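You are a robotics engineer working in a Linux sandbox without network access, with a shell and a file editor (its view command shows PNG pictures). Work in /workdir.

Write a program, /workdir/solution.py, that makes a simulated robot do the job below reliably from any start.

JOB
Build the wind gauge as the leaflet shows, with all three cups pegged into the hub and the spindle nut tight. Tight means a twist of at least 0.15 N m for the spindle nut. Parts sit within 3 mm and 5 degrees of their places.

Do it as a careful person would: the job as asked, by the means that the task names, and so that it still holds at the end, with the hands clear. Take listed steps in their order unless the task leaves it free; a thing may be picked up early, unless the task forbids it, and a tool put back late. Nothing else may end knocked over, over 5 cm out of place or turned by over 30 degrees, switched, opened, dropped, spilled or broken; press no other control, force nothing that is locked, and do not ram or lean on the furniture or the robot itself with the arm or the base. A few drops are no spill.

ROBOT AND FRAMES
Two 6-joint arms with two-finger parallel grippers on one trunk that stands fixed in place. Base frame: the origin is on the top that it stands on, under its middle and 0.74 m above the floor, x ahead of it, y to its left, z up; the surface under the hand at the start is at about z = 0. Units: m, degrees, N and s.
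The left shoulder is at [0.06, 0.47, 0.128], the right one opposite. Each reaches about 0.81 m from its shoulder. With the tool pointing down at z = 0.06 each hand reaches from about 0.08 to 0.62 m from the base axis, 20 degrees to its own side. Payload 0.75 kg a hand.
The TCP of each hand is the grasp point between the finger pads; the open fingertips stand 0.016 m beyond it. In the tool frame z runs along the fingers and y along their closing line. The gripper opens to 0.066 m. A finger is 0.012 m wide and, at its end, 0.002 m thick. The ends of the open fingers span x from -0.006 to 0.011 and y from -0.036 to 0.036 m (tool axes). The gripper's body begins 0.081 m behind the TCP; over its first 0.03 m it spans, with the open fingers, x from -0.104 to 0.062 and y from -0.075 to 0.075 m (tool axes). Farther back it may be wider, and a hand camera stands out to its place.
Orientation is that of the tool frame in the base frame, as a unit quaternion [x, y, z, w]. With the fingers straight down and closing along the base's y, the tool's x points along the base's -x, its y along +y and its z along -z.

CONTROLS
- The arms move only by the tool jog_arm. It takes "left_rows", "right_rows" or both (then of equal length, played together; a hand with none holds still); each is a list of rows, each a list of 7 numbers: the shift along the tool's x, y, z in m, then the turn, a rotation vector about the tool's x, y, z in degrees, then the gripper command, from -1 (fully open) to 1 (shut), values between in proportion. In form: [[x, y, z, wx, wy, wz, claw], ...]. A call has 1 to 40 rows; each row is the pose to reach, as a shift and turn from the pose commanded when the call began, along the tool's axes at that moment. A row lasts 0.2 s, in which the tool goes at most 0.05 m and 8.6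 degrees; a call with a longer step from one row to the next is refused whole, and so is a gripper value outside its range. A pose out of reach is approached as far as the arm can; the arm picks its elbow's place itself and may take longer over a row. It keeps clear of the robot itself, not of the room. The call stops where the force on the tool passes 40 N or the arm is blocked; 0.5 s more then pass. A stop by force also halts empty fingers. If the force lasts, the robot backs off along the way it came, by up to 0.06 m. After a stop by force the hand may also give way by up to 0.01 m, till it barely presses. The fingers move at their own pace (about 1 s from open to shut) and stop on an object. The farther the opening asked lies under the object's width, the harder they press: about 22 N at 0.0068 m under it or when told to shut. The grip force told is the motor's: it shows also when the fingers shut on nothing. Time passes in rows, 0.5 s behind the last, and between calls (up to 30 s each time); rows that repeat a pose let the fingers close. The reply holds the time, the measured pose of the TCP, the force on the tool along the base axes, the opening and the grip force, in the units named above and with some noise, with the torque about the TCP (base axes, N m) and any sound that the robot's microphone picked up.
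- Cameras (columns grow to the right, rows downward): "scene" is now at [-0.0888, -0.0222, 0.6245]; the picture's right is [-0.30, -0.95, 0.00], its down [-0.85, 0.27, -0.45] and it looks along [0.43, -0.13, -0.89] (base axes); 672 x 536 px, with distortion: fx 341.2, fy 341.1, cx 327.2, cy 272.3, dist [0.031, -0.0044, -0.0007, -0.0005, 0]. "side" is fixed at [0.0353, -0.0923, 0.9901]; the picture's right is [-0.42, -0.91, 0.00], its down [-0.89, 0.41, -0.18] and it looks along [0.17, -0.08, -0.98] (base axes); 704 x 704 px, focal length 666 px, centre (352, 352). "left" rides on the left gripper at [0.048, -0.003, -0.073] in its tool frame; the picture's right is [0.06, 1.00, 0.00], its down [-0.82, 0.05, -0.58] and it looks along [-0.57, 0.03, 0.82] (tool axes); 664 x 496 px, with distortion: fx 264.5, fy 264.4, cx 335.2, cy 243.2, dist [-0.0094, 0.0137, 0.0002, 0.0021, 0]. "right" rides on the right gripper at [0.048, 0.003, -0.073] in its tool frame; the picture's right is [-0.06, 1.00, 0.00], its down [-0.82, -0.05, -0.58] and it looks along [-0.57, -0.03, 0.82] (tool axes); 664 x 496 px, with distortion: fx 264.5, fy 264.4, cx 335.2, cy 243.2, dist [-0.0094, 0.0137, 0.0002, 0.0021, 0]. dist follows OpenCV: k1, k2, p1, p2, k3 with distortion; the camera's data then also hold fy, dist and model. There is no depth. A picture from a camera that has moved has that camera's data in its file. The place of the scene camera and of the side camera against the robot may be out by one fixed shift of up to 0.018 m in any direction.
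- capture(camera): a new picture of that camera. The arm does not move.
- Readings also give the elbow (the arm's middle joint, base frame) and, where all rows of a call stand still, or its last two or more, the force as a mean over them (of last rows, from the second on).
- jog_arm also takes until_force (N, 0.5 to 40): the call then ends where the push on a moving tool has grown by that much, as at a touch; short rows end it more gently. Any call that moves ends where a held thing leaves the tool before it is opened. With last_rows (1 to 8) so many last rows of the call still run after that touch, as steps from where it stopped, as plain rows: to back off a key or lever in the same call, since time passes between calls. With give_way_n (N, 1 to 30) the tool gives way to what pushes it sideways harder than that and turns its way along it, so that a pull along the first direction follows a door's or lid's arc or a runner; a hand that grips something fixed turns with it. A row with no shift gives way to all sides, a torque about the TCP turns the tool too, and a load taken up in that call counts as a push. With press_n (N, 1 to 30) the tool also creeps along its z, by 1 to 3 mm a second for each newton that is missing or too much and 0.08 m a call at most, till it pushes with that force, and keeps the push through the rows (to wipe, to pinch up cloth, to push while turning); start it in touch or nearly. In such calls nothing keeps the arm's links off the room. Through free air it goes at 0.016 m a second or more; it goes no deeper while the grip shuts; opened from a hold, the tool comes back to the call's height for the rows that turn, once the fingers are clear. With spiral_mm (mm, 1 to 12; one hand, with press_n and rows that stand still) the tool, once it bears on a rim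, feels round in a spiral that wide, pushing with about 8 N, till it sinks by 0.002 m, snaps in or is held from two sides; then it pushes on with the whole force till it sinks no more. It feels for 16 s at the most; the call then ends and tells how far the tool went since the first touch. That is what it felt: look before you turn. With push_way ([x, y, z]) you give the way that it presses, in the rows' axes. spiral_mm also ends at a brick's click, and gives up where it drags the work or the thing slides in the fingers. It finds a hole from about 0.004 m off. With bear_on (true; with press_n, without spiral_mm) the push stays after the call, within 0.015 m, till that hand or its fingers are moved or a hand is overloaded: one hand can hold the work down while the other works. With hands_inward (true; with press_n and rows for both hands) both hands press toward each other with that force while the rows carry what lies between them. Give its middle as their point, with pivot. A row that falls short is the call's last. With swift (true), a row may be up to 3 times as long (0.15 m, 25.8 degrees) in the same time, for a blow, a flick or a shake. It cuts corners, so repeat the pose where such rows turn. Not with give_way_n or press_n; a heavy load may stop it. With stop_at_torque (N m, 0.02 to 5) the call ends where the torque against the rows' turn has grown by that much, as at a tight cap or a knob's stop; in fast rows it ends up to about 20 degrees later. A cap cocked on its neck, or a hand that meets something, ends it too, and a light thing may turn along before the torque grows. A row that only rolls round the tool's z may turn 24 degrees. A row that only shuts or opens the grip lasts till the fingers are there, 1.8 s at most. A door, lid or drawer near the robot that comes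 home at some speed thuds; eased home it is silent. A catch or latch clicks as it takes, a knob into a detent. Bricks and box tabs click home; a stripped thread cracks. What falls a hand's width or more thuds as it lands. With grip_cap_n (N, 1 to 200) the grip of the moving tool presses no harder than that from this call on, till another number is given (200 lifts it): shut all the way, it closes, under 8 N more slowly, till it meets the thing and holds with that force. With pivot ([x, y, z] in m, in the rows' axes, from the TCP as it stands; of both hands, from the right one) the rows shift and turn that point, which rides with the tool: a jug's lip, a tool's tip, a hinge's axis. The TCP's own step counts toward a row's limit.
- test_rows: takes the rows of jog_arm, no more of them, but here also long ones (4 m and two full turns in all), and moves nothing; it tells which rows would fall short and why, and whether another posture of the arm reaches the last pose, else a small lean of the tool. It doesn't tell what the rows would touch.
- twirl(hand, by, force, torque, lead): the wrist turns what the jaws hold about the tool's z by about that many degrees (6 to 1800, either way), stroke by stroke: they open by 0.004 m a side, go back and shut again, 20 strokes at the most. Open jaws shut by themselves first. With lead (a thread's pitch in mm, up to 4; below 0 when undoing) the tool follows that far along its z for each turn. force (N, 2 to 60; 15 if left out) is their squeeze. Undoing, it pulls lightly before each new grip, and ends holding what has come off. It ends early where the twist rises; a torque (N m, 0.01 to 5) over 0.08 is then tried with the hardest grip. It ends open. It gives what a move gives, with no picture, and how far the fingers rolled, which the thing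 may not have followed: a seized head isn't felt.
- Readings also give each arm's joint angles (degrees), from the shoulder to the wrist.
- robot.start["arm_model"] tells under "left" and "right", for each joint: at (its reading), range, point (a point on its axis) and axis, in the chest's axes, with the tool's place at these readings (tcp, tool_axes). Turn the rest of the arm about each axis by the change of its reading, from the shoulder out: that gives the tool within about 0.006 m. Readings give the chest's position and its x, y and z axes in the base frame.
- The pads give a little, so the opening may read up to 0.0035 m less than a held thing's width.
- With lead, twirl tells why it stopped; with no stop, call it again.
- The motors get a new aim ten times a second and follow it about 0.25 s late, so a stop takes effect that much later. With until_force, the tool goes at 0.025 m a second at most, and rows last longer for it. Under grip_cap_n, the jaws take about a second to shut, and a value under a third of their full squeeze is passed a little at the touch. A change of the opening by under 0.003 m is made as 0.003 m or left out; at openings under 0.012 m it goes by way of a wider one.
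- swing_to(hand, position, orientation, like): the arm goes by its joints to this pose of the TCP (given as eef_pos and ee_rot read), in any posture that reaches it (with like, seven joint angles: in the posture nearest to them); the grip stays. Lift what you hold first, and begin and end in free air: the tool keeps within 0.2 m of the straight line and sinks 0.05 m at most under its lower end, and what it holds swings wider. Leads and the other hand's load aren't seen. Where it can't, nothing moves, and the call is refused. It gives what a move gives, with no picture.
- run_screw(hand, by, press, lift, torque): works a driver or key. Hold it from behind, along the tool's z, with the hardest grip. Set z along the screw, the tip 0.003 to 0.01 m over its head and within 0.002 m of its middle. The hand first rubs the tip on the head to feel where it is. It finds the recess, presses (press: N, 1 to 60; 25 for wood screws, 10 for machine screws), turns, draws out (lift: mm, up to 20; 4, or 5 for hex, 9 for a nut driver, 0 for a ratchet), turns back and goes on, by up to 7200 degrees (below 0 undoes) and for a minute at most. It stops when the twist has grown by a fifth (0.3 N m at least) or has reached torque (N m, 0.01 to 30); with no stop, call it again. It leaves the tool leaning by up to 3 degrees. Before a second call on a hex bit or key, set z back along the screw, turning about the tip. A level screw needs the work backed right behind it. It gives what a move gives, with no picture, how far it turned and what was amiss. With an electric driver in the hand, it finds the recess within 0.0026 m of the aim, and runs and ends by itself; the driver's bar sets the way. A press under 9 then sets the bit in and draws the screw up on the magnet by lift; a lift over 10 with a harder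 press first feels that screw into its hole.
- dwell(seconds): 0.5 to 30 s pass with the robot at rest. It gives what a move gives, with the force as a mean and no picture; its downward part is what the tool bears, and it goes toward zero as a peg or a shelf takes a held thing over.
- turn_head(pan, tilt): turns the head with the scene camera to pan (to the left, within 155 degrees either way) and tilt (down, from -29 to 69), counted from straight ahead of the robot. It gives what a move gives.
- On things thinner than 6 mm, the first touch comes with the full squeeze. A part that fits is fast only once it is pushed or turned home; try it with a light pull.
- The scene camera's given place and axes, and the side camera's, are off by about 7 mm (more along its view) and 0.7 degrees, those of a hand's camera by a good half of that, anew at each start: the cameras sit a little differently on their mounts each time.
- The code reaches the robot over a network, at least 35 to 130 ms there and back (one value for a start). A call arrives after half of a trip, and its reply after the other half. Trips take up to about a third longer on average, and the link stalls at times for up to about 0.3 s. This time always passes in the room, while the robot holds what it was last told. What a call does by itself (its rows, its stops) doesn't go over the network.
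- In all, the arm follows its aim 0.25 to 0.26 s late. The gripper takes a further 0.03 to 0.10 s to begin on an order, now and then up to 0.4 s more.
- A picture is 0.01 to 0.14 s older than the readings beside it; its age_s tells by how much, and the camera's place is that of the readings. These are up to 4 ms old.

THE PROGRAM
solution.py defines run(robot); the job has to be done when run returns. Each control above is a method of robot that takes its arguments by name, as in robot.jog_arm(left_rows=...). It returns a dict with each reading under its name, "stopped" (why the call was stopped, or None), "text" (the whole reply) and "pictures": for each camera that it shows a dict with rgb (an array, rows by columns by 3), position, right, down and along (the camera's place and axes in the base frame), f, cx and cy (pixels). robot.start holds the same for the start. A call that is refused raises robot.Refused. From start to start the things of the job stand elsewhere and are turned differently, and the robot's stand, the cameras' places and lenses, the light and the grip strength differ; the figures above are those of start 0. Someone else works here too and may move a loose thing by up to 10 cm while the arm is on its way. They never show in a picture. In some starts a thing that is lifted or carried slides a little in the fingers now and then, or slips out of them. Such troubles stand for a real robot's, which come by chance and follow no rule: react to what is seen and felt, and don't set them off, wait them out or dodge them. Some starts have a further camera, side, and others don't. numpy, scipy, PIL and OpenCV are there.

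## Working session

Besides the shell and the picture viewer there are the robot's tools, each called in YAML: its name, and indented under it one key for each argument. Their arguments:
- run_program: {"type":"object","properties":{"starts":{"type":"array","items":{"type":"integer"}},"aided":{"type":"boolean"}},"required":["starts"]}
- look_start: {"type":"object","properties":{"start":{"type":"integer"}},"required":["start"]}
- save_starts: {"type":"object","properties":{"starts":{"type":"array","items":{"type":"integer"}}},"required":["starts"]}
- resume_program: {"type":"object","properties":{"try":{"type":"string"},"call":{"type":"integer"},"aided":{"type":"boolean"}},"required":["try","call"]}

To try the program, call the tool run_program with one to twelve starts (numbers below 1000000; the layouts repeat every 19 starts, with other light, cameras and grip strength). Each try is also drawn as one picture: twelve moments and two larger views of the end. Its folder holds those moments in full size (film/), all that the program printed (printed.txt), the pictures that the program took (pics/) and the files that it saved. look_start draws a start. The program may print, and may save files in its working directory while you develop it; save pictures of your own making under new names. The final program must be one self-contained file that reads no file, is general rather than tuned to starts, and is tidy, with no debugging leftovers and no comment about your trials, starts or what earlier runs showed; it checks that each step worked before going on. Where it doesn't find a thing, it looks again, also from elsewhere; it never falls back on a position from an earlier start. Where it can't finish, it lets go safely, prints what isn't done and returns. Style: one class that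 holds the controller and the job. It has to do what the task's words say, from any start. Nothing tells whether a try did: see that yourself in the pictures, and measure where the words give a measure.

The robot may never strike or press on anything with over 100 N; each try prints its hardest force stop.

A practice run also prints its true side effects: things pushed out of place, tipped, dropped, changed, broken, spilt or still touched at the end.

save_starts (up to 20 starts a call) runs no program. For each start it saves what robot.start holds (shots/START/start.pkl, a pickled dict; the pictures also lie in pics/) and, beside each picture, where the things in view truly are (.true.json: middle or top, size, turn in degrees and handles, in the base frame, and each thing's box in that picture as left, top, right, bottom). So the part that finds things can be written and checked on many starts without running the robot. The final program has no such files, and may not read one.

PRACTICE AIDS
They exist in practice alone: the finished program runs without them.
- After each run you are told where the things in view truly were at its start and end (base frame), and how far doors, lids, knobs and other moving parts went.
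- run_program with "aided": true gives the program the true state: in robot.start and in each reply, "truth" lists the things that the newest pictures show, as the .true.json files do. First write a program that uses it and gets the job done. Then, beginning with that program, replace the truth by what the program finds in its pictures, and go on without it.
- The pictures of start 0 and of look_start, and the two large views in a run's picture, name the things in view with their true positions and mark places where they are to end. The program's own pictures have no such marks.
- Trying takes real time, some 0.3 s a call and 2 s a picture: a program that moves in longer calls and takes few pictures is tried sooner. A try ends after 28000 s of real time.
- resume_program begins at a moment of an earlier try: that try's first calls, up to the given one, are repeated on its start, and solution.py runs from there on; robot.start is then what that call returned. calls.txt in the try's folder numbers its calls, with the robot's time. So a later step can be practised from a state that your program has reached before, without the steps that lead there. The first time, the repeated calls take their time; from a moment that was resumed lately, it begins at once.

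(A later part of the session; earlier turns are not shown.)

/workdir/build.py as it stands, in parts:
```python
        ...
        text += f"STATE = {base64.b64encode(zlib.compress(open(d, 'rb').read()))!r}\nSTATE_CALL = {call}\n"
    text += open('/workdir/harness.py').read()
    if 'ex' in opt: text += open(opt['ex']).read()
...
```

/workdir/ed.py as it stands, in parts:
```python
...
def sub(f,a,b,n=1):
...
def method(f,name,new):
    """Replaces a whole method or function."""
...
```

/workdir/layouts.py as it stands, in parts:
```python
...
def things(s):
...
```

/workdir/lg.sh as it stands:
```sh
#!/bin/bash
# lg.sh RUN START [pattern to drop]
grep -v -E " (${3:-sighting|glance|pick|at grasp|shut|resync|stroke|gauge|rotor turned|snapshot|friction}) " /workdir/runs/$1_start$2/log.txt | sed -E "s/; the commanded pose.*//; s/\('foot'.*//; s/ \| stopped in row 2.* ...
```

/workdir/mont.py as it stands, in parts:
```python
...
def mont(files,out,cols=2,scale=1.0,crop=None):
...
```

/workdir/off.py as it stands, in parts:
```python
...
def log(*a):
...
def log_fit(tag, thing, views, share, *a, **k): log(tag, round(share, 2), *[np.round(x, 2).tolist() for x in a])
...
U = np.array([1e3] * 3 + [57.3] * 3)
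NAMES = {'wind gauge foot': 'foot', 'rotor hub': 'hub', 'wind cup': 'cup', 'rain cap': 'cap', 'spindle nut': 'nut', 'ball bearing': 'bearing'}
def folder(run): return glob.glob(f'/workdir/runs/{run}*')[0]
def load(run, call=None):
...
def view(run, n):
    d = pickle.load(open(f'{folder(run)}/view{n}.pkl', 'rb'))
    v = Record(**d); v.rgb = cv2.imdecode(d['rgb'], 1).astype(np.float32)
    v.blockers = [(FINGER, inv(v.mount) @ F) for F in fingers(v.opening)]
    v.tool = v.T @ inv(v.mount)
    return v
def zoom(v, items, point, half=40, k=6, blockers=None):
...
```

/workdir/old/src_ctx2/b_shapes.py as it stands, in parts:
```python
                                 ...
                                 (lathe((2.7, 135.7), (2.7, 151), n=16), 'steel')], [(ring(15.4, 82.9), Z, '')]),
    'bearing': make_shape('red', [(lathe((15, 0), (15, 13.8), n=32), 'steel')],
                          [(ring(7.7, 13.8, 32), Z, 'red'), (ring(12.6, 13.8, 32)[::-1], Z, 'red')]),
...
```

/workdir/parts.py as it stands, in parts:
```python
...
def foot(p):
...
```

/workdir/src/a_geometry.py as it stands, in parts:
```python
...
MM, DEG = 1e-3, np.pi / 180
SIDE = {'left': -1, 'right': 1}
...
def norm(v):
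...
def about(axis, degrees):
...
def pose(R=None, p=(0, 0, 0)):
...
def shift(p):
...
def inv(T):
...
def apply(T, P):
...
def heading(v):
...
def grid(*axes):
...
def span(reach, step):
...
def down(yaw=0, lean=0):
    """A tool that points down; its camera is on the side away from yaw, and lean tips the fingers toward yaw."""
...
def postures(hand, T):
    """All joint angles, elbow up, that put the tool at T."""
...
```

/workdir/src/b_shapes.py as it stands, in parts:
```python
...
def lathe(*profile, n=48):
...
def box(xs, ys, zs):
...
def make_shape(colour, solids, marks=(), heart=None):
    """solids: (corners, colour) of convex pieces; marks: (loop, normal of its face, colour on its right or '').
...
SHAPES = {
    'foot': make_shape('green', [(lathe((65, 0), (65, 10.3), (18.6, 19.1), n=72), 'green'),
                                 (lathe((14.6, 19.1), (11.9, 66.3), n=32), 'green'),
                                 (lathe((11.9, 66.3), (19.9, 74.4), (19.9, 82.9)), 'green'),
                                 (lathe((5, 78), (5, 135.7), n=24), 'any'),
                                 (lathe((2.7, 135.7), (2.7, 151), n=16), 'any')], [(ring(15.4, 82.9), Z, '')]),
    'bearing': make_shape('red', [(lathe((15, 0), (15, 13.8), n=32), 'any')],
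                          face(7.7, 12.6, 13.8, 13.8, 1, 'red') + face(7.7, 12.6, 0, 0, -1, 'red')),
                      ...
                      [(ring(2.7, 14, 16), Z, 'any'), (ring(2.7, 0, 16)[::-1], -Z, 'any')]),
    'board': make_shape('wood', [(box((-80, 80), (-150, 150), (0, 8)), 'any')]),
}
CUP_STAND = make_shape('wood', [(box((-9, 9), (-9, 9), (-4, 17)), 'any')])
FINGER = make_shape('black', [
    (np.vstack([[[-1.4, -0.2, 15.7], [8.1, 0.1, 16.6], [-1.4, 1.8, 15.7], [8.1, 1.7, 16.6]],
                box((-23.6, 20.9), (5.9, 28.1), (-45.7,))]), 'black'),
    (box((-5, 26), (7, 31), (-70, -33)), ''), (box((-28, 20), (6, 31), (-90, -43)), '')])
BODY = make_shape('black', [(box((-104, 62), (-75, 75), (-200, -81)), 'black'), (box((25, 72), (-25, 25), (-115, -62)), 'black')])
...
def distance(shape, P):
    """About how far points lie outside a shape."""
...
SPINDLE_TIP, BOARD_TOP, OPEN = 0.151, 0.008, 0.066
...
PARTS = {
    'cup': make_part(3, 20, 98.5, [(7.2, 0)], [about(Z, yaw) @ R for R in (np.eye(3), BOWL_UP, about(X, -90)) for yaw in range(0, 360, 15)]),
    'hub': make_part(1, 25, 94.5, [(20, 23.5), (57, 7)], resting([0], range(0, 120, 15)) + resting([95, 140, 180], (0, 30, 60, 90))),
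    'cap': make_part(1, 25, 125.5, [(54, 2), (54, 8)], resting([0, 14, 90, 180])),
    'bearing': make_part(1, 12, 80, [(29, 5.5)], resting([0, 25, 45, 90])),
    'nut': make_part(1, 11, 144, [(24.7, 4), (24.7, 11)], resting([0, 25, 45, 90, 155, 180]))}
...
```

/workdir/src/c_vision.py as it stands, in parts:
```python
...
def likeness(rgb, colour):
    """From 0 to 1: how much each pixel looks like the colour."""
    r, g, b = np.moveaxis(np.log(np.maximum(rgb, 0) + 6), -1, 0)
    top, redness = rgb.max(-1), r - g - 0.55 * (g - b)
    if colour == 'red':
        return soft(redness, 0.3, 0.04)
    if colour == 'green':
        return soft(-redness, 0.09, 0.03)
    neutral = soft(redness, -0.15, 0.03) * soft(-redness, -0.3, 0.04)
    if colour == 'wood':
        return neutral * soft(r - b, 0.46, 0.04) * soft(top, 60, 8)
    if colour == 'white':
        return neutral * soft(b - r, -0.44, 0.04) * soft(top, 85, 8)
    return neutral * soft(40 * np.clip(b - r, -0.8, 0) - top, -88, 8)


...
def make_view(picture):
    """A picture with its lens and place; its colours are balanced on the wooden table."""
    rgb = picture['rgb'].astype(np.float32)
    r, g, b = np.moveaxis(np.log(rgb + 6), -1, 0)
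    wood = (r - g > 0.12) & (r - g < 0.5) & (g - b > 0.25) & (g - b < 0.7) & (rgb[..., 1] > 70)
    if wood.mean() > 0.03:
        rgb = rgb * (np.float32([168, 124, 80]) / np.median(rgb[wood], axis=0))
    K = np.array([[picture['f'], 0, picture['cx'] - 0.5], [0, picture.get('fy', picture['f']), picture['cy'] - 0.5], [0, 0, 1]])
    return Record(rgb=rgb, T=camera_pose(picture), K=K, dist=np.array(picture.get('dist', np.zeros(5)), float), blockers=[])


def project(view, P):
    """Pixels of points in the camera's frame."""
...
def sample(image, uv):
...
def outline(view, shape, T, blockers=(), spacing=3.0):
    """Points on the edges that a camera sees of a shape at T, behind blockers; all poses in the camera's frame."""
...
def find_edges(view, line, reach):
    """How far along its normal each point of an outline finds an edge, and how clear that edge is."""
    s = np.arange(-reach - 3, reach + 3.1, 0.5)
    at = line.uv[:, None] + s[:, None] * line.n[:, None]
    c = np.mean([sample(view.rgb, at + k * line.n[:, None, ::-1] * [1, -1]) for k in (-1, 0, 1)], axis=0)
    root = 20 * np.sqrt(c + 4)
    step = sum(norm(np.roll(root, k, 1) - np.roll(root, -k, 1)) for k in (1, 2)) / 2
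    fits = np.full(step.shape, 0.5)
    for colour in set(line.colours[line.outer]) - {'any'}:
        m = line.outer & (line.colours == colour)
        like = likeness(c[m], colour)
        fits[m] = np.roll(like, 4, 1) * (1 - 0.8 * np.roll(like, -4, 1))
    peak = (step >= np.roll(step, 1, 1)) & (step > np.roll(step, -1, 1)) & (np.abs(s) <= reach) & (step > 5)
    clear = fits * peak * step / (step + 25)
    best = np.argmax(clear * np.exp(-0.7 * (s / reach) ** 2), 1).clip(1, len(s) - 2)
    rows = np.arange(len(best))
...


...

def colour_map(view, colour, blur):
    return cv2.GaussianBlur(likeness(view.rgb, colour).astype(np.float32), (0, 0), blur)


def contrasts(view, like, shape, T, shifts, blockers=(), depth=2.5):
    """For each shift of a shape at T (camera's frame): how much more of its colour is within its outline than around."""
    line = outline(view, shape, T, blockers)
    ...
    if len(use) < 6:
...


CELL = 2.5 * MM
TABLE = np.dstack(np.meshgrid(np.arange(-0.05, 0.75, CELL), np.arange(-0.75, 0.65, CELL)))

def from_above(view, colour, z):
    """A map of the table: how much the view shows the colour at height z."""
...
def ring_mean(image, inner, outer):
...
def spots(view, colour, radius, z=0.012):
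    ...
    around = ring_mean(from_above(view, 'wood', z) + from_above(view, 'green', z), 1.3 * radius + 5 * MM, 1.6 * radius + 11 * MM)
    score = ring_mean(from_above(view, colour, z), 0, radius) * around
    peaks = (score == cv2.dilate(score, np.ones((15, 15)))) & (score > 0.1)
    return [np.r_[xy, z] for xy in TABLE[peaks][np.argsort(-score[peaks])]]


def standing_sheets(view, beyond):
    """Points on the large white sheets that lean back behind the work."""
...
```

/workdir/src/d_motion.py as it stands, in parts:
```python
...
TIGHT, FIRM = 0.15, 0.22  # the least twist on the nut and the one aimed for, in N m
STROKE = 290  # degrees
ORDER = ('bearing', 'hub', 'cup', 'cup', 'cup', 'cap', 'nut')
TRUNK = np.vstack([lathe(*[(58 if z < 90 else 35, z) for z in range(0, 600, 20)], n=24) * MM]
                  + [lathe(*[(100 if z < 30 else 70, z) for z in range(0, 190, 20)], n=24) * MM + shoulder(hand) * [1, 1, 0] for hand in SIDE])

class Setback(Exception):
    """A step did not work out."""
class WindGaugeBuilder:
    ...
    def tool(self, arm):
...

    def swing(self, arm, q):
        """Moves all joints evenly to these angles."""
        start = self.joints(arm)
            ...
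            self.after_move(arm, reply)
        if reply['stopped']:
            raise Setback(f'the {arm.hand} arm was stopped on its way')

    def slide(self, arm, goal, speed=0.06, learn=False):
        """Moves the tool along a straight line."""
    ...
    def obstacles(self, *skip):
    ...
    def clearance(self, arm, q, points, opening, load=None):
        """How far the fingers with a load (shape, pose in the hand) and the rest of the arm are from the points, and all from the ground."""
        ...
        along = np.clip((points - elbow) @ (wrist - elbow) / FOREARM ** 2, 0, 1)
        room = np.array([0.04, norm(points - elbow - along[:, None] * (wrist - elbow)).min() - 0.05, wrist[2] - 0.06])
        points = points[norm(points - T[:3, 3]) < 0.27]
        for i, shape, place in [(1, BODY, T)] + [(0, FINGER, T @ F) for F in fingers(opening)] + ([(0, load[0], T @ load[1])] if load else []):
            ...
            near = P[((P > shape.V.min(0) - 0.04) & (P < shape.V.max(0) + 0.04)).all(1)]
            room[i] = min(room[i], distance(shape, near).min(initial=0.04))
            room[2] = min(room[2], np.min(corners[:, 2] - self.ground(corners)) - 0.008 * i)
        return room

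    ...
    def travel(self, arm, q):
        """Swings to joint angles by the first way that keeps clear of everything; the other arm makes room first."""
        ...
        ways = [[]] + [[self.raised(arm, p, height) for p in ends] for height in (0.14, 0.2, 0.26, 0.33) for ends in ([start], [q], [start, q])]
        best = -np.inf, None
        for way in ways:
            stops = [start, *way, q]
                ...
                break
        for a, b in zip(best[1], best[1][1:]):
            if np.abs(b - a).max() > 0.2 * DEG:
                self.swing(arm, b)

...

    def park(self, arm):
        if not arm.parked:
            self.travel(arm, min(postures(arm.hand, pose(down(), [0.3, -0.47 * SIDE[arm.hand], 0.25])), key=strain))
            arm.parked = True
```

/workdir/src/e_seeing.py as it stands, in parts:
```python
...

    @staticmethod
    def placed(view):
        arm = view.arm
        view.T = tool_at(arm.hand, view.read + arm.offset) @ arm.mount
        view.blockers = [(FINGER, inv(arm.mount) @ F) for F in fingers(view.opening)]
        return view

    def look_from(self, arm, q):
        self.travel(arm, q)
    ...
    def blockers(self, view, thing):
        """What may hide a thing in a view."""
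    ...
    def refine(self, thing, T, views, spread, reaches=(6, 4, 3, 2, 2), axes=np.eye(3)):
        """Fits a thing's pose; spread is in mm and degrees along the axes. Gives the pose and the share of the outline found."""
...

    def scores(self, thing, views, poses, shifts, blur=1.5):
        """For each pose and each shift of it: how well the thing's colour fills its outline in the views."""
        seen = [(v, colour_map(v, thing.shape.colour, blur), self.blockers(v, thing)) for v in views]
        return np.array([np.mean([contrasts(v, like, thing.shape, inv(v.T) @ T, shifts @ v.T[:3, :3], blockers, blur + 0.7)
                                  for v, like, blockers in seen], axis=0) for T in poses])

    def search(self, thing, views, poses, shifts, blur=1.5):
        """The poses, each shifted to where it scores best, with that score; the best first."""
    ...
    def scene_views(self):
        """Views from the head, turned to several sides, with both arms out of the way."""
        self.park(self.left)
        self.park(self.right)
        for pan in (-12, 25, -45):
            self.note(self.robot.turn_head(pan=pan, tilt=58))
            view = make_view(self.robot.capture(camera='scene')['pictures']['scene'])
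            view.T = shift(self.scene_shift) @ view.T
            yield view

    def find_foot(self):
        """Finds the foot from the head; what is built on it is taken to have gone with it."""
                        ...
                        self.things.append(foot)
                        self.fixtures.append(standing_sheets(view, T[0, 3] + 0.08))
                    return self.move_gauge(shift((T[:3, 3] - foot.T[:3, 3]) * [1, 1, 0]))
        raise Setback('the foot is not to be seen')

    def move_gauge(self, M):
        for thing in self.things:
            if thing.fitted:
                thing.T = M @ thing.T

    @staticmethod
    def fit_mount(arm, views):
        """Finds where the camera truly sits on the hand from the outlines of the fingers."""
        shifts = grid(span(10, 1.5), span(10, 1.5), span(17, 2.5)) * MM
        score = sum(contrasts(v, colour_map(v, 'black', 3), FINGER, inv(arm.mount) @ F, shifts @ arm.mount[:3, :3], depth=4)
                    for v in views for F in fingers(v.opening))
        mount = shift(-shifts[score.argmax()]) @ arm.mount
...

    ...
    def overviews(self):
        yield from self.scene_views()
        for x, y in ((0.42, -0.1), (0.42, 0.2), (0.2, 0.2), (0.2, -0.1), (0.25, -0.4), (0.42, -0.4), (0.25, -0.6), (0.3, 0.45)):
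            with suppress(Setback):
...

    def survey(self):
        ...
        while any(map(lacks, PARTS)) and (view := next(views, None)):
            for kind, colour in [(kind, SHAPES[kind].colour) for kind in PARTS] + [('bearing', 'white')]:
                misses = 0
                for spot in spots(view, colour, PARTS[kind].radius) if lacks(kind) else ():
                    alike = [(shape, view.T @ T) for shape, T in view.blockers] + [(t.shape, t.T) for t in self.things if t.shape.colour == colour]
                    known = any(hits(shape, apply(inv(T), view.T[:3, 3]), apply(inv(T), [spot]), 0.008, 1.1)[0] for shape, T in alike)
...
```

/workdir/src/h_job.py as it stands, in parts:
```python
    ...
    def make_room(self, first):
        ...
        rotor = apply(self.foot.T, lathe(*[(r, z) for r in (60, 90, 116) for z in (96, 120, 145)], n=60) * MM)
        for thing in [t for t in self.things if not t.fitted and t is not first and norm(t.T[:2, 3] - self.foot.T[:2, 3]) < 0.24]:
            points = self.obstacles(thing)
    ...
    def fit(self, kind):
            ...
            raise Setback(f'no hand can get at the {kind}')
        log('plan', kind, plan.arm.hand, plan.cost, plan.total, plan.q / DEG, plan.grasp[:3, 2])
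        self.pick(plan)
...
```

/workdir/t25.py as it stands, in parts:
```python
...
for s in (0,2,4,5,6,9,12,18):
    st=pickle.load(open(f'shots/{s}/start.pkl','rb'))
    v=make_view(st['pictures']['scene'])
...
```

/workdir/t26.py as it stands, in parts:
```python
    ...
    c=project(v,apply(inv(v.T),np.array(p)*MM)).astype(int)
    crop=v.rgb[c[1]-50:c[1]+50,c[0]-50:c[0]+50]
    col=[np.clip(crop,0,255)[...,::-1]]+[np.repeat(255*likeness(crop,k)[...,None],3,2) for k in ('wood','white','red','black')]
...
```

View /workdir/v/a.jpg

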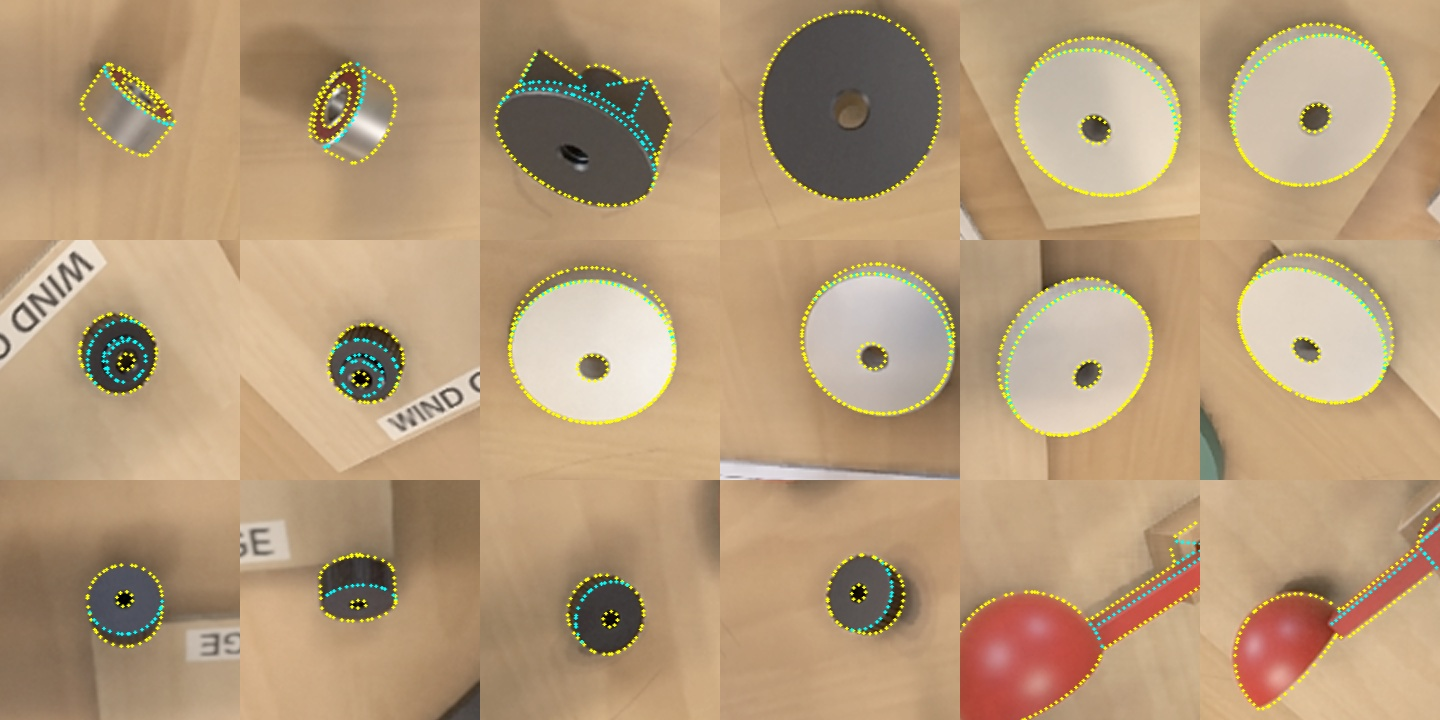

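```bash
cd /workdir && sed -i 's/    crop=v.rgb\[c\[1\]-50:c\[1\]+50,c\[0\]-50:c\[0\]+50\]/    print(run,n,c); crop=cv2.getRectSubPix(v.rgb,(100,100),tuple(map(float,c)))/' t26.py && python3 t26.py
```

```text
025 227 [321 150]
025 278 [340 151]
025 452 [341 147]
024 184 [335 155]
023_start5 81 [333 159]
023_start8 82 [-1533  -463]
023_start15 84 [323 162]
```

View /workdir/v/a.jpg

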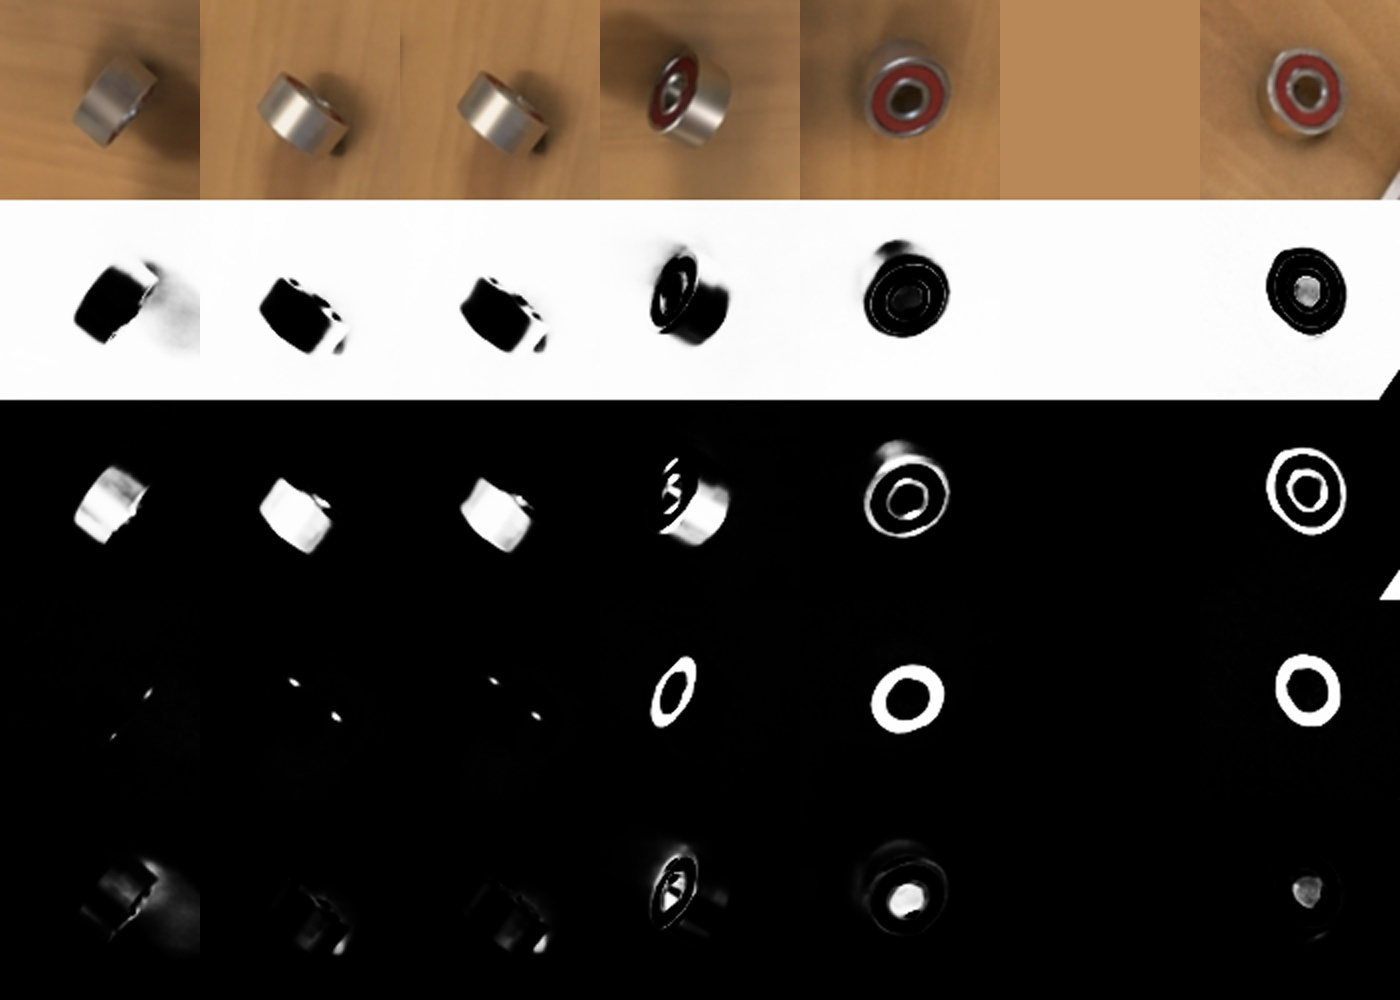

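```bash
cd /workdir && python3 mont.py v/a.jpg 2 1 runs/025_start0/pics/284_scene.png runs/025_start0/pics/57[26]_left.png runs/025_start0/pics/650_left.png 2>&1 | tail -1; ls runs/025_start0/pics | grep left.png | tr '\n' ' ' | tail -c 600
```

```text
g 402_left.png 407_left.png 411_left.png 416_left.png 419_left.png 423_left.png 477_left.png 480_left.png 484_left.png 487_left.png 567_left.png 572_left.png 577_left.png 580_left.png 584_left.png 587_left.png 590_left.png 595_left.png 602_left.png 607_left.png 610_left.png 613_left.png 617_left.png 623_left.png 627_left.png 634_left.png 637_left.png 640_left.png 644_left.png 701_left.png 704_left.png 797_left.png 802_left.png 805_left.png 811_left.png 815_left.png 818_left.png 822_left.png 827_left.png 833_left.png 836_left.png 842_left.png 845_left.png 849_left.png 853_left.png 856_left.png 
```

```bash
cd /workdir && python3 mont.py v/a.jpg 2 1 runs/025_start0/pics/284_scene.png runs/025_start0/pics/{640,644,856}_left.png; python3 - <<'E'
from off import *
for n in (650,644,647,799):
    try: v=view('025',n)
    except Exception as e: continue
    print(n, v.tool[:3,3]/MM, 'body max y', apply(v.tool,BODY.V)[:,1].max()/MM, (v.read+v.offset)/DEG)
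E
```

```text
650 [196.9 641.2 112.9] body max y 767.6498560064734 [ 68.6 -28.5 142.1 -21.9  60.6  33.9]
647 [289.2 451.2 230.3] body max y 531.4086872166569 [ -4.5 -24.6 113.7  -0.1  90.7  -0.1]
```

View /workdir/v/a.jpg

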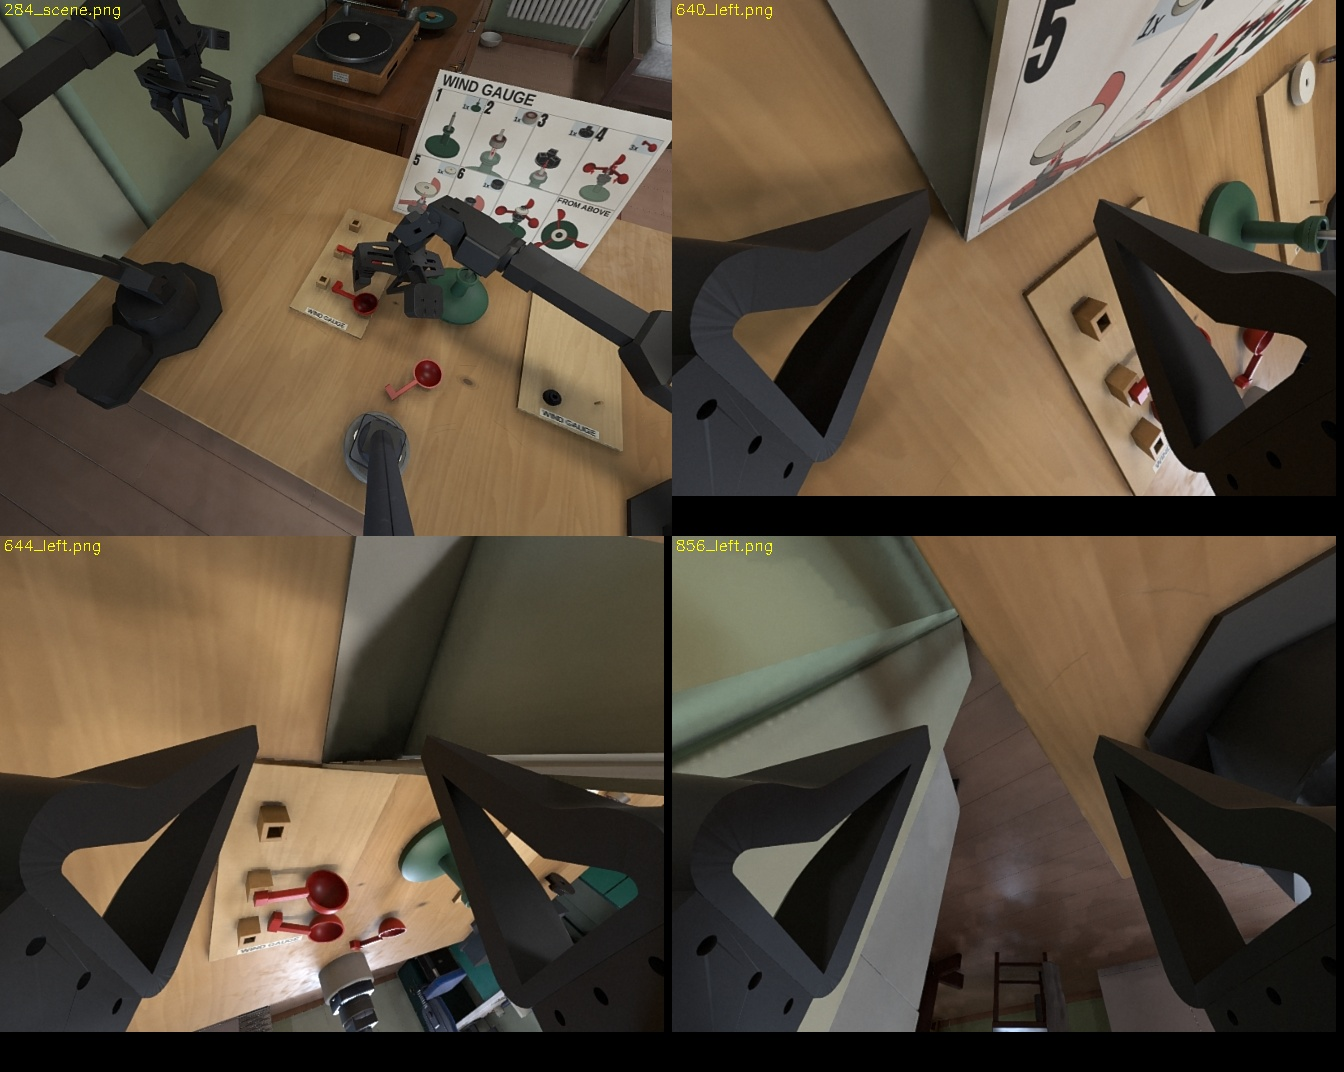

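```bash
cd /workdir && python3 - <<'E'
from off import *
last={}
for n in sorted(int(re.findall(r'view(\d+)',f)[0]) for f in glob.glob('runs/025_start0/view*.pkl')):
    d=pickle.load(open(f'runs/025_start0/view{n}.pkl','rb'))
    for t in d['truth'] or []:
        if 'board' in t['name'] or 'leaf' in t['name'] or 'foot' in t['name']:
            c=np.array(t['centre'])
            if t['name'] not in last or norm(last[t['name']][1]-c)>0.0015: print(n,d['hand'],t['name'],c/MM,t['yaw'],'prev seen',last.get(t['name'],(0,))[0], (d['T']@inv(d['mount']))[:3,3]/MM)
            last[t['name']]=(n,c)
E
grep -E "^(3[0-9][0-9]|4[0-9][0-9]) (FORCE|TEXT)" runs/025_start0/log.txt | cut -c1-200
```

```text
209 right wind gauge hub board [ 317. -276.   12.] -89.0 prev seen 0 [ 187.5 -557.6  122.4]
209 right wind gauge cup board [316. 168.  15.] -91.0 prev seen 0 [ 187.5 -557.6  122.4]
218 right wind gauge foot [337. -50.  76.] -90.0 prev seen 0 [ 394.4 -303.7  112.1]
218 right wind gauge leaflet [603. -64. 133.] -91.0 prev seen 0 [ 394.4 -303.7  112.1]
385 right wind gauge leaflet [608. -61. 133.] -90.0 prev seen 378 [ 639.7 -329.6  114.9]
401 right wind gauge leaflet [577.  52. 133.] -101.0 prev seen 397 [ 549.4 -179.1  102.5]
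469 right wind gauge leaflet [596.  40. 133.] -95.0 prev seen 462 [ 653.3 -384.9   98.9]
507 right wind gauge leaflet [610.  48. 133.] -92.0 prev seen 504 [ 518.1 -146.9   97.8]
510 right wind gauge leaflet [616.  51. 133.] -91.0 prev seen 507 [ 519.6 -137.4   84.1]
545 left wind gauge leaflet [618.  51. 133.] -92.0 prev seen 540 [530.1 188.7  95.6]
592 left wind gauge cup board [314. 167.  15.] -91.0 prev seen 588 [523.4 216.5 116.7]
592 left wind gauge leaflet [586. -28. 133.] -83.0 prev seen 588 [523.4 216.5 116.7]
612 right wind gauge leaflet [553.  83. 133.] -93.0 prev seen 607 [ 553.7 -149.   103.6]
612 right wind gauge cup board [306. 172.  15.] -89.0 prev seen 607 [ 553.7 -149.   103.6]
618 right wind gauge leaflet [552.  85. 133.] -93.0 prev seen 612 [ 449.7 -217.6  102.8]
701 right wind gauge leaflet [555.  82. 133.] -92.0 prev seen 694 [ 630.8 -357.1   97.6]
705 right wind gauge cup board [300. 176.  15.] -89.0 prev seen 701 [141.  156.3 118.1]
705 right wind gauge leaflet [549. 119. 133.] -92.0 prev seen 701 [141.  156.3 118.1]
747 left wind gauge leaflet [604. 103. 133.] -95.0 prev seen 743 [518.3 158.1 100.1]
793 left wind gauge leaflet [636. 111. 133.] -103.0 prev seen 789 [543.1 201.3  86.9]
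```

```bash
cd /workdir && python3 - <<'E'
from off import *
import json
b=load('024',202)
print([len(f) for f in b.fixtures])
S=b.fixtures[1]; F=S[S[:,2]==0]
print(F[:,:2].T/MM)
for s in (0,5,8,13):
    tr=json.load(open(f'shots/{s}/pics/000_scene.true.json'))
    tr=tr if isinstance(tr,list) else tr.get('things',tr)
    print([t for t in tr if 'leaflet' in t['name']])
for n in (385,397,401):
    v=view('025',n); q=v.read+v.offset
    print(n,v.tool[:3,3]/MM,v.tool[:3,2],b.clearance(b.right,q,b.obstacles(),OPEN)/MM)
E
python3 mont.py v/a.jpg 3 0.7 $(ls runs/025_start0/pics/*right.png | awk -F'[/_]' '$5>=180 && $5<=260' | head -9)
```

```text
[1200, 525, 225, 36]
[[ 702.5  650.   637.5  637.5  637.5  637.5  637.5  637.5  637.5  580.   580.   580.   580.   582.5  582.5  580.   500.   500.   500.   500.   500.   502.5  502.5  502.5  502.5  502.5  502.5  502.5
   502.5  502.5  505.   505.   507.5  602.5  697.5]
 [-345.  -330.  -315.  -300.  -285.  -270.  -255.  -240.  -225.  -210.  -195.  -180.  -165.  -150.  -135.  -120.  -105.   -90.   -75.   -60.   -45.   -30.   -15.    -0.    15.    30.    45.    60.
    75.    90.   105.   120.   135.   150.   165. ]]
[{'name': 'wind gauge leaflet', 'centre': [0.603, -0.064, 0.133], 'size': [0.42, 0.193, 0.265], 'yaw': -91.0, 'tilt': 0, 'foot_top_z': [0.0, 0.265], 'box': [120, -4, 358, 193]}]
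[{'name': 'wind gauge leaflet', 'centre': [0.56, -0.046, 0.133], 'size': [0.42, 0.193, 0.265], 'yaw': -89.0, 'tilt': 0, 'foot_top_z': [0.0, 0.265], 'box': [210, 30, 398, 184]}]
[{'name': 'wind gauge leaflet', 'centre': [0.603, -0.075, 0.133], 'size': [0.42, 0.193, 0.265], 'yaw': -90.0, 'tilt': 0, 'foot_top_z': [0.0, 0.265], 'box': [169, 95, 342, 231]}]
[{'name': 'wind gauge leaflet', 'centre': [0.608, -0.043, 0.133], 'size': [0.42, 0.193, 0.265], 'yaw': -89.0, 'tilt': 0, 'foot_top_z': [0.0, 0.265], 'box': [149, 114, 340, 263]}]
385 [ 639.7 -329.6  114.9] [ 0.3  0.1 -0.9] [33.4 27.5 96.5]
397 [ 656.4 -395.2   85.1] [ 0.6  0.1 -0.8] [33.9 40.  56.5]
401 [ 549.4 -179.1  102.5] [ 0.6  0.3 -0.8] [37.2 40.  66.2]
```

View /workdir/v/a.jpg

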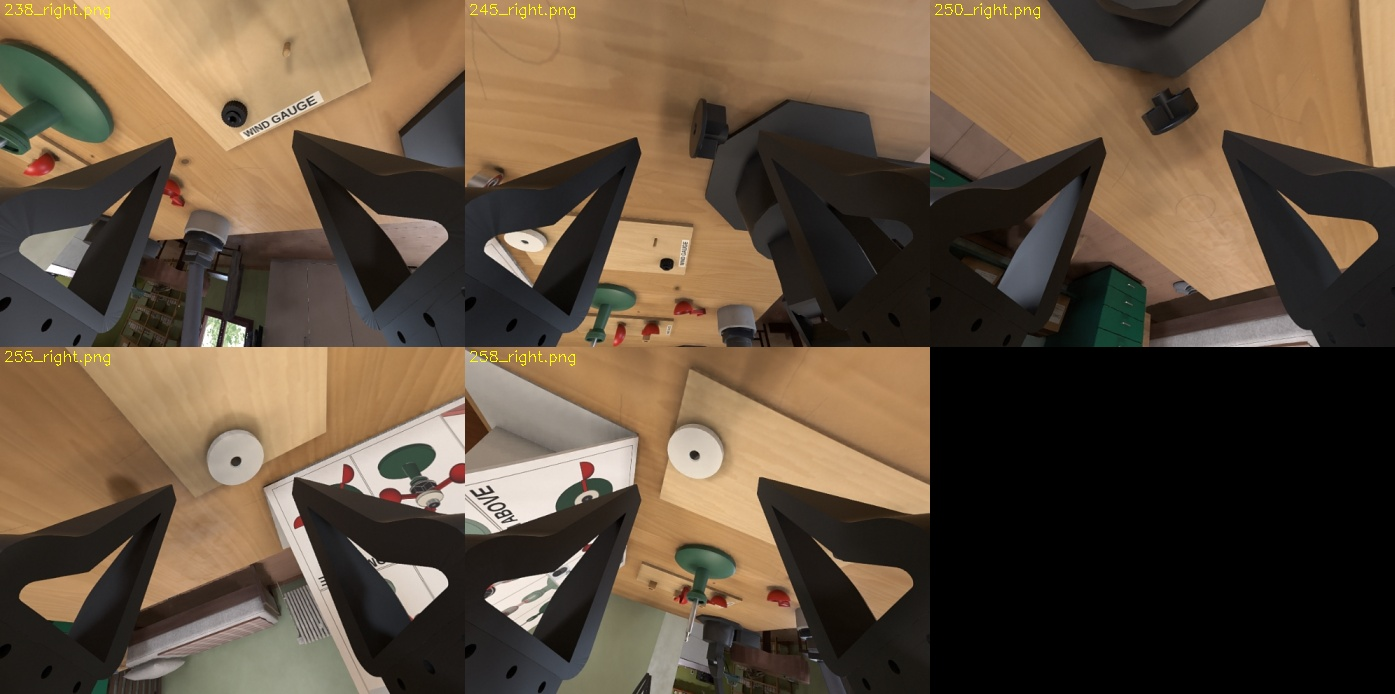

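```bash
cd /workdir && cp -r src old/src_ctx4 && python3 - <<'E'
from ed import *
# shapes
sub('b',"""[(lathe((15, 0), (15, 13.8), n=32), 'any')],""","""[(lathe((15, 0), (15, 13.8), n=32), 'steel')],""")
sub('b',"""    'board': make_shape('wood', [(box((-80, 80), (-150, 150), (0, 8)), 'any')]),
}
""","""    'board': make_shape('wood', [(box((-80, 80), (-150, 150), (0, 8)), 'any')]),
    'leaflet': make_shape('white', [(np.vstack([box((0, 193), (-210, 210), (0,)), box((135,), (-210, 210), (265,))]), 'white')]),
}
SHAPES['leaflet'].cloud = MM * np.array([[x, y, z] for y, z in grid(span(210, 15), np.linspace(0, 265, 18))
                                         for x in np.arange(0.51 * z, 193 - 0.2 * z, 20 if abs(y) == 210 else 200)])
""")
# vision
sub('c',"if colour == 'white':","if colour in ('white', 'steel'):")
sub('c',"- {'any'}:","- {'any', 'steel'}:")
sub('c',"blockers=[])","blockers=[], maps={})")
method('c','colour_map','''
def colour_map(view, colour, blur):
    if (colour, blur) not in view.maps:
        view.maps[colour, blur] = cv2.GaussianBlur(likeness(view.rgb, colour).astype(np.float32), (0, 0), blur)
    return view.maps[colour, blur]
''')
method('c','contrasts','''
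def contrasts(view, shape, T, shifts, blockers=(), blur=1.5):
    """For each shift of a shape at T (camera's frame): how much more of its colours is within its outline than around."""
    line, total = outline(view, shape, T, blockers), np.zeros(len(shifts))
    use = np.flatnonzero(line.outer & (line.colours != 'any'))
    use = use[::1 + len(use) // 70]
    for colour in set(line.colours[use]):
        own, like = use[line.colours[use] == colour], colour_map(view, colour, blur)
        uv, depth = project(view, apply(T, line.P[own]) + shifts[:, None]), (blur + 0.7) * line.n[own]
        total += np.sum(sample(like, uv - depth) - sample(like, uv + depth), 1)
    return total / max(len(use), 12)
''')
sub('c',"np.arange(-0.05, 0.75, CELL), np.arange(-0.75, 0.65, CELL)","np.arange(-0.08, 0.66, CELL), np.arange(-0.76, 0.5, CELL)")
sub('c',"""score = ring_mean(from_above(view, colour, z), 0, radius) * around
    peaks = (score == cv2.dilate(score, np.ones((15, 15)))) & (score > 0.1)""","""score = ring_mean(from_above(view, colour, z), 0, radius) * around ** 3
    peaks = (score == cv2.dilate(score, np.ones((15, 15)))) & (score > 0.05)""")
method('c','standing_sheets','')
# seeing
method('e','scores','''
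    def scores(self, thing, views, poses, shifts, blur=1.5):
        """For each pose and each shift of it: how well the thing's colours fill its outline in the views."""
        return np.mean([[contrasts(v, thing.shape, inv(v.T) @ T, shifts @ v.T[:3, :3], self.blockers(v, thing), blur) for T in poses]
                        for v in views], axis=0)
''')
sub('e',"""        self.park(self.left)
        self.park(self.right)
        for pan in (-12, 25, -45):
""","""        for pan in (-12, 25, -45):
            self.park(self.left)
            self.park(self.right)
""")
sub('e',"""                        self.fixtures.append(standing_sheets(view, T[0, 3] + 0.08))
                    return self.move_gauge(shift((T[:3, 3] - foot.T[:3, 3]) * [1, 1, 0]))
        raise Setback('the foot is not to be seen')
""","""                    self.move_gauge(shift((T[:3, 3] - foot.T[:3, 3]) * [1, 1, 0]))
                    return self.find_leaflet(view)
        raise Setback('the foot is not to be seen')

    def find_leaflet(self, view):
        \"\"\"Finds the leaflet's stand behind the foot, for the arms to keep clear of it.\"\"\"
        self.things = [t for t in self.things if t.kind != 'leaflet']
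        leaflet = Record(kind='leaflet', shape=SHAPES['leaflet'], fitted=False)
        poses = [pose(about(Z, yaw), self.foot.T[:3, 3] + 0.18 * X) for yaw in span(15, 3)]
        score, T = self.search(leaflet, [view], poses, grid(span(120, 5), span(200, 5), [0]) * MM, 2.5)[0]
        leaflet.T, share = self.refine(leaflet, T, [view], (8, 8, 0.1, 0.1, 0.1, 3), (6, 4, 3, 2))
        log_fit('leaflet', leaflet, [view], share, score)
        self.things.append(leaflet)
""")
sub('e',"""contrasts(v, colour_map(v, 'black', 3), FINGER, inv(arm.mount) @ F, shifts @ arm.mount[:3, :3], depth=4)
                    for v in views""","""contrasts(v, FINGER, inv(arm.mount) @ F, shifts @ arm.mount[:3, :3], blur=3) for v in views""")
sub('e',"(0.25, -0.6), (0.3, 0.45)):","(0.25, -0.6), (0.05, -0.2), (0.05, 0.2)):")
sub('e',"[('bearing', 'white')]","[('bearing', 'steel')]")
sub('e',"""[(t.shape, t.T) for t in self.things if t.shape.colour == colour]""","""[
                        (t.shape, t.T) for t in self.things if colour in t.shape.colours or t.kind == 'leaflet']""")
sub('h',"if not t.fitted and t is not first and","if t.kind in PARTS and not t.fitted and t is not first and")
sub('h',"plan.grasp[:3, 2]","plan.grasp.T[:3, 2]")
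# motion
sub('d',"STROKE = 290  # degrees\n","STROKE = 290  # degrees\nWALL = 0.58  # the arms go no farther to the left than the robot's own base\nPARKED = {'left': [0.3, 0.42, 0.25], 'right': [0.3, -0.47, 0.25]}\n")
sub('d',"""        room = np.array([0.04, norm(points - elbow - along[:, None] * (wrist - elbow)).min() - 0.05, wrist[2] - 0.06])
""","""        forearm = norm(points - elbow - along[:, None] * (wrist - elbow)).min()
        room = np.array([0.04, min(forearm, WALL - elbow[1], WALL - wrist[1]) - 0.05, wrist[2] - 0.06])
""")
sub('d',"distance(shape, near).min(initial=0.04))","distance(shape, near).min(initial=0.04), WALL - corners[:, 1].max())")
sub('d',"def swing(self, arm, q):\n        \"\"\"Moves all joints evenly to these angles.\"\"\"","def swing(self, arm, q, returning=False):\n        \"\"\"Moves all joints evenly to these angles, and back again if the arm is stopped.\"\"\"")
sub('d',"""        if reply['stopped']:
            raise Setback(f'the {arm.hand} arm was stopped on its way')""","""        if reply['stopped']:
            if not returning:
                self.swing(arm, start, True)
            raise Setback(f'the {arm.hand} arm was stopped on its way')""")
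sub('d',"""        best = -np.inf, None
        for way in ways:""","""        ways += [[*way[:1], self.home(arm), *way[1:]] for way in ways[::3]]
        best = -np.inf, None
        for way in ways:""")
sub('d',"""                break
        for a, b in zip(best[1], best[1][1:]):""","""                break
        log('way', len(best[1]), best[0] / MM, need / MM)
        if best[0] < -0.012:
            raise Setback(f'there is no clear way for the {arm.hand} arm')
        for a, b in zip(best[1], best[1][1:]):""")
sub('d',"""    def park(self, arm):
        if not arm.parked:
            self.travel(arm, min(postures(arm.hand, pose(down(), [0.3, -0.47 * SIDE[arm.hand], 0.25])), key=strain))
""","""    @staticmethod
    def home(arm):
        return min(postures(arm.hand, pose(down(), PARKED[arm.hand])), key=strain)

    def park(self, arm):
        if not arm.parked:
            self.travel(arm, self.home(arm))
""")
sub('/workdir/off.py',"v = Record(**d);","v = Record(**d, maps={});")
sub('/workdir/harness.py',"'ball bearing': 'bearing'}","'ball bearing': 'bearing', 'wind gauge leaflet': 'leaflet'}")
sub('/workdir/lg.sh',"sighting|","way|sighting|")
E
cat > t27.py <<'E'
from off import *
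import json, time, off
from mont import mont
off.VERBOSE=False
ims=[]
def pic(path):
    d=json.load(open(path.replace('.png','.json'))); d['rgb']=cv2.imread(path)[...,::-1]; return d
for s in range(19):
    st=pickle.load(open(f'shots/{s}/start.pkl','rb')); v=make_view(st['pictures']['scene'])
    tr=json.load(open(f'shots/{s}/pics/000_scene.true.json')); tr=tr if isinstance(tr,list) else tr['things']
    b=load('024',202); b.things=[]; b.foot=None; b.scene_views=lambda: iter([v])
    t0=time.time(); b.find_foot(); L=b.things[-1]
    th=[t for t in tr if 'leaflet' in t['name']]
    print(s,b.foot.T[:2,3]/MM, apply(L.T,L.shape.middle)/MM, round(heading(L.T[:3,0])-90), th and (th[0]['centre'],th[0]['yaw']), round(time.time()-t0,1))
    ims.append(zoom(v,[(L.shape,L.T)],apply(L.T,L.shape.middle),160,1))
mont(ims,'v/a.jpg',5,1)
E
python3 t27.py
```

```text
0 [332.  -61.5] [603.8 -76.8 132.5] -91 ([0.603, -0.064, 0.133], -91.0) 0.3
1 [345.8 -39.8] [616.3 -43.  132.5] -91 ([0.602, -0.05, 0.133], -90.0) 0.3
2 [ 332.9 -149.7] [ 602.1 -143.9  132.5] -89 [] 0.3
3 [331.  -79.1] [606.8 -92.1 132.5] -89 ([0.612, -0.061, 0.133], -89.0) 0.3
4 [ 352.1 -116.9] [ 624.1 -133.   132.5] -88 ([0.606, -0.117, 0.133], -88.0) 0.3
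5 [260.  -51.9] [530.7 -48.  132.5] -89 ([0.56, -0.046, 0.133], -89.0) 0.3
6 [ 335.4 -137.6] [ 619.8 -131.2  132.5] -89 ([0.602, -0.15, 0.133], -90.0) 0.3
7 [ 363.2 -141. ] [ 634.7 -142.7  132.5] -91 ([0.604, -0.154, 0.133], -91.0) 0.3
8 [342.7 -40.2] [631.8 -73.2 132.5] -90 ([0.603, -0.075, 0.133], -90.0) 0.3
9 [ 341.6 -107.9] [ 622.5 -100.   132.5] -90 ([0.607, -0.097, 0.133], -88.0) 0.3
10 [334.9 -45.9] [608.4 -65.5 132.5] -90 ([0.609, -0.071, 0.133], -91.0) 0.3
11 [295.3 -54.7] [570.8 -72.6 132.5] -89 [] 0.3
12 [349.6 -69.2] [626.2 -46.3 132.5] -88 ([0.611, -0.029, 0.133], -89.0) 0.3
13 [333.6 -44.3] [607.2 -35.7 132.5] -89 ([0.608, -0.043, 0.133], -89.0) 0.3
14 [337.9 -32.4] [613.9 -23.3 132.5] -87 ([0.607, -0.043, 0.133], -88.0) 0.3
15 [337.9 -85.3] [607.9 -82.8 132.5] -91 ([0.598, -0.092, 0.133], -91.0) 0.3
16 [357.1 -59.1] [635.6 -76.9 132.5] -91 ([0.606, -0.074, 0.133], -91.0) 0.3
17 [325.6 -53.8] [584.9 -32.  132.5] -91 ([0.61, -0.038, 0.133], -90.0) 0.3
18 [346.7 -57. ] [625.5 -63.3 132.5] -91 ([0.611, -0.056, 0.133], -92.0) 0.3
```

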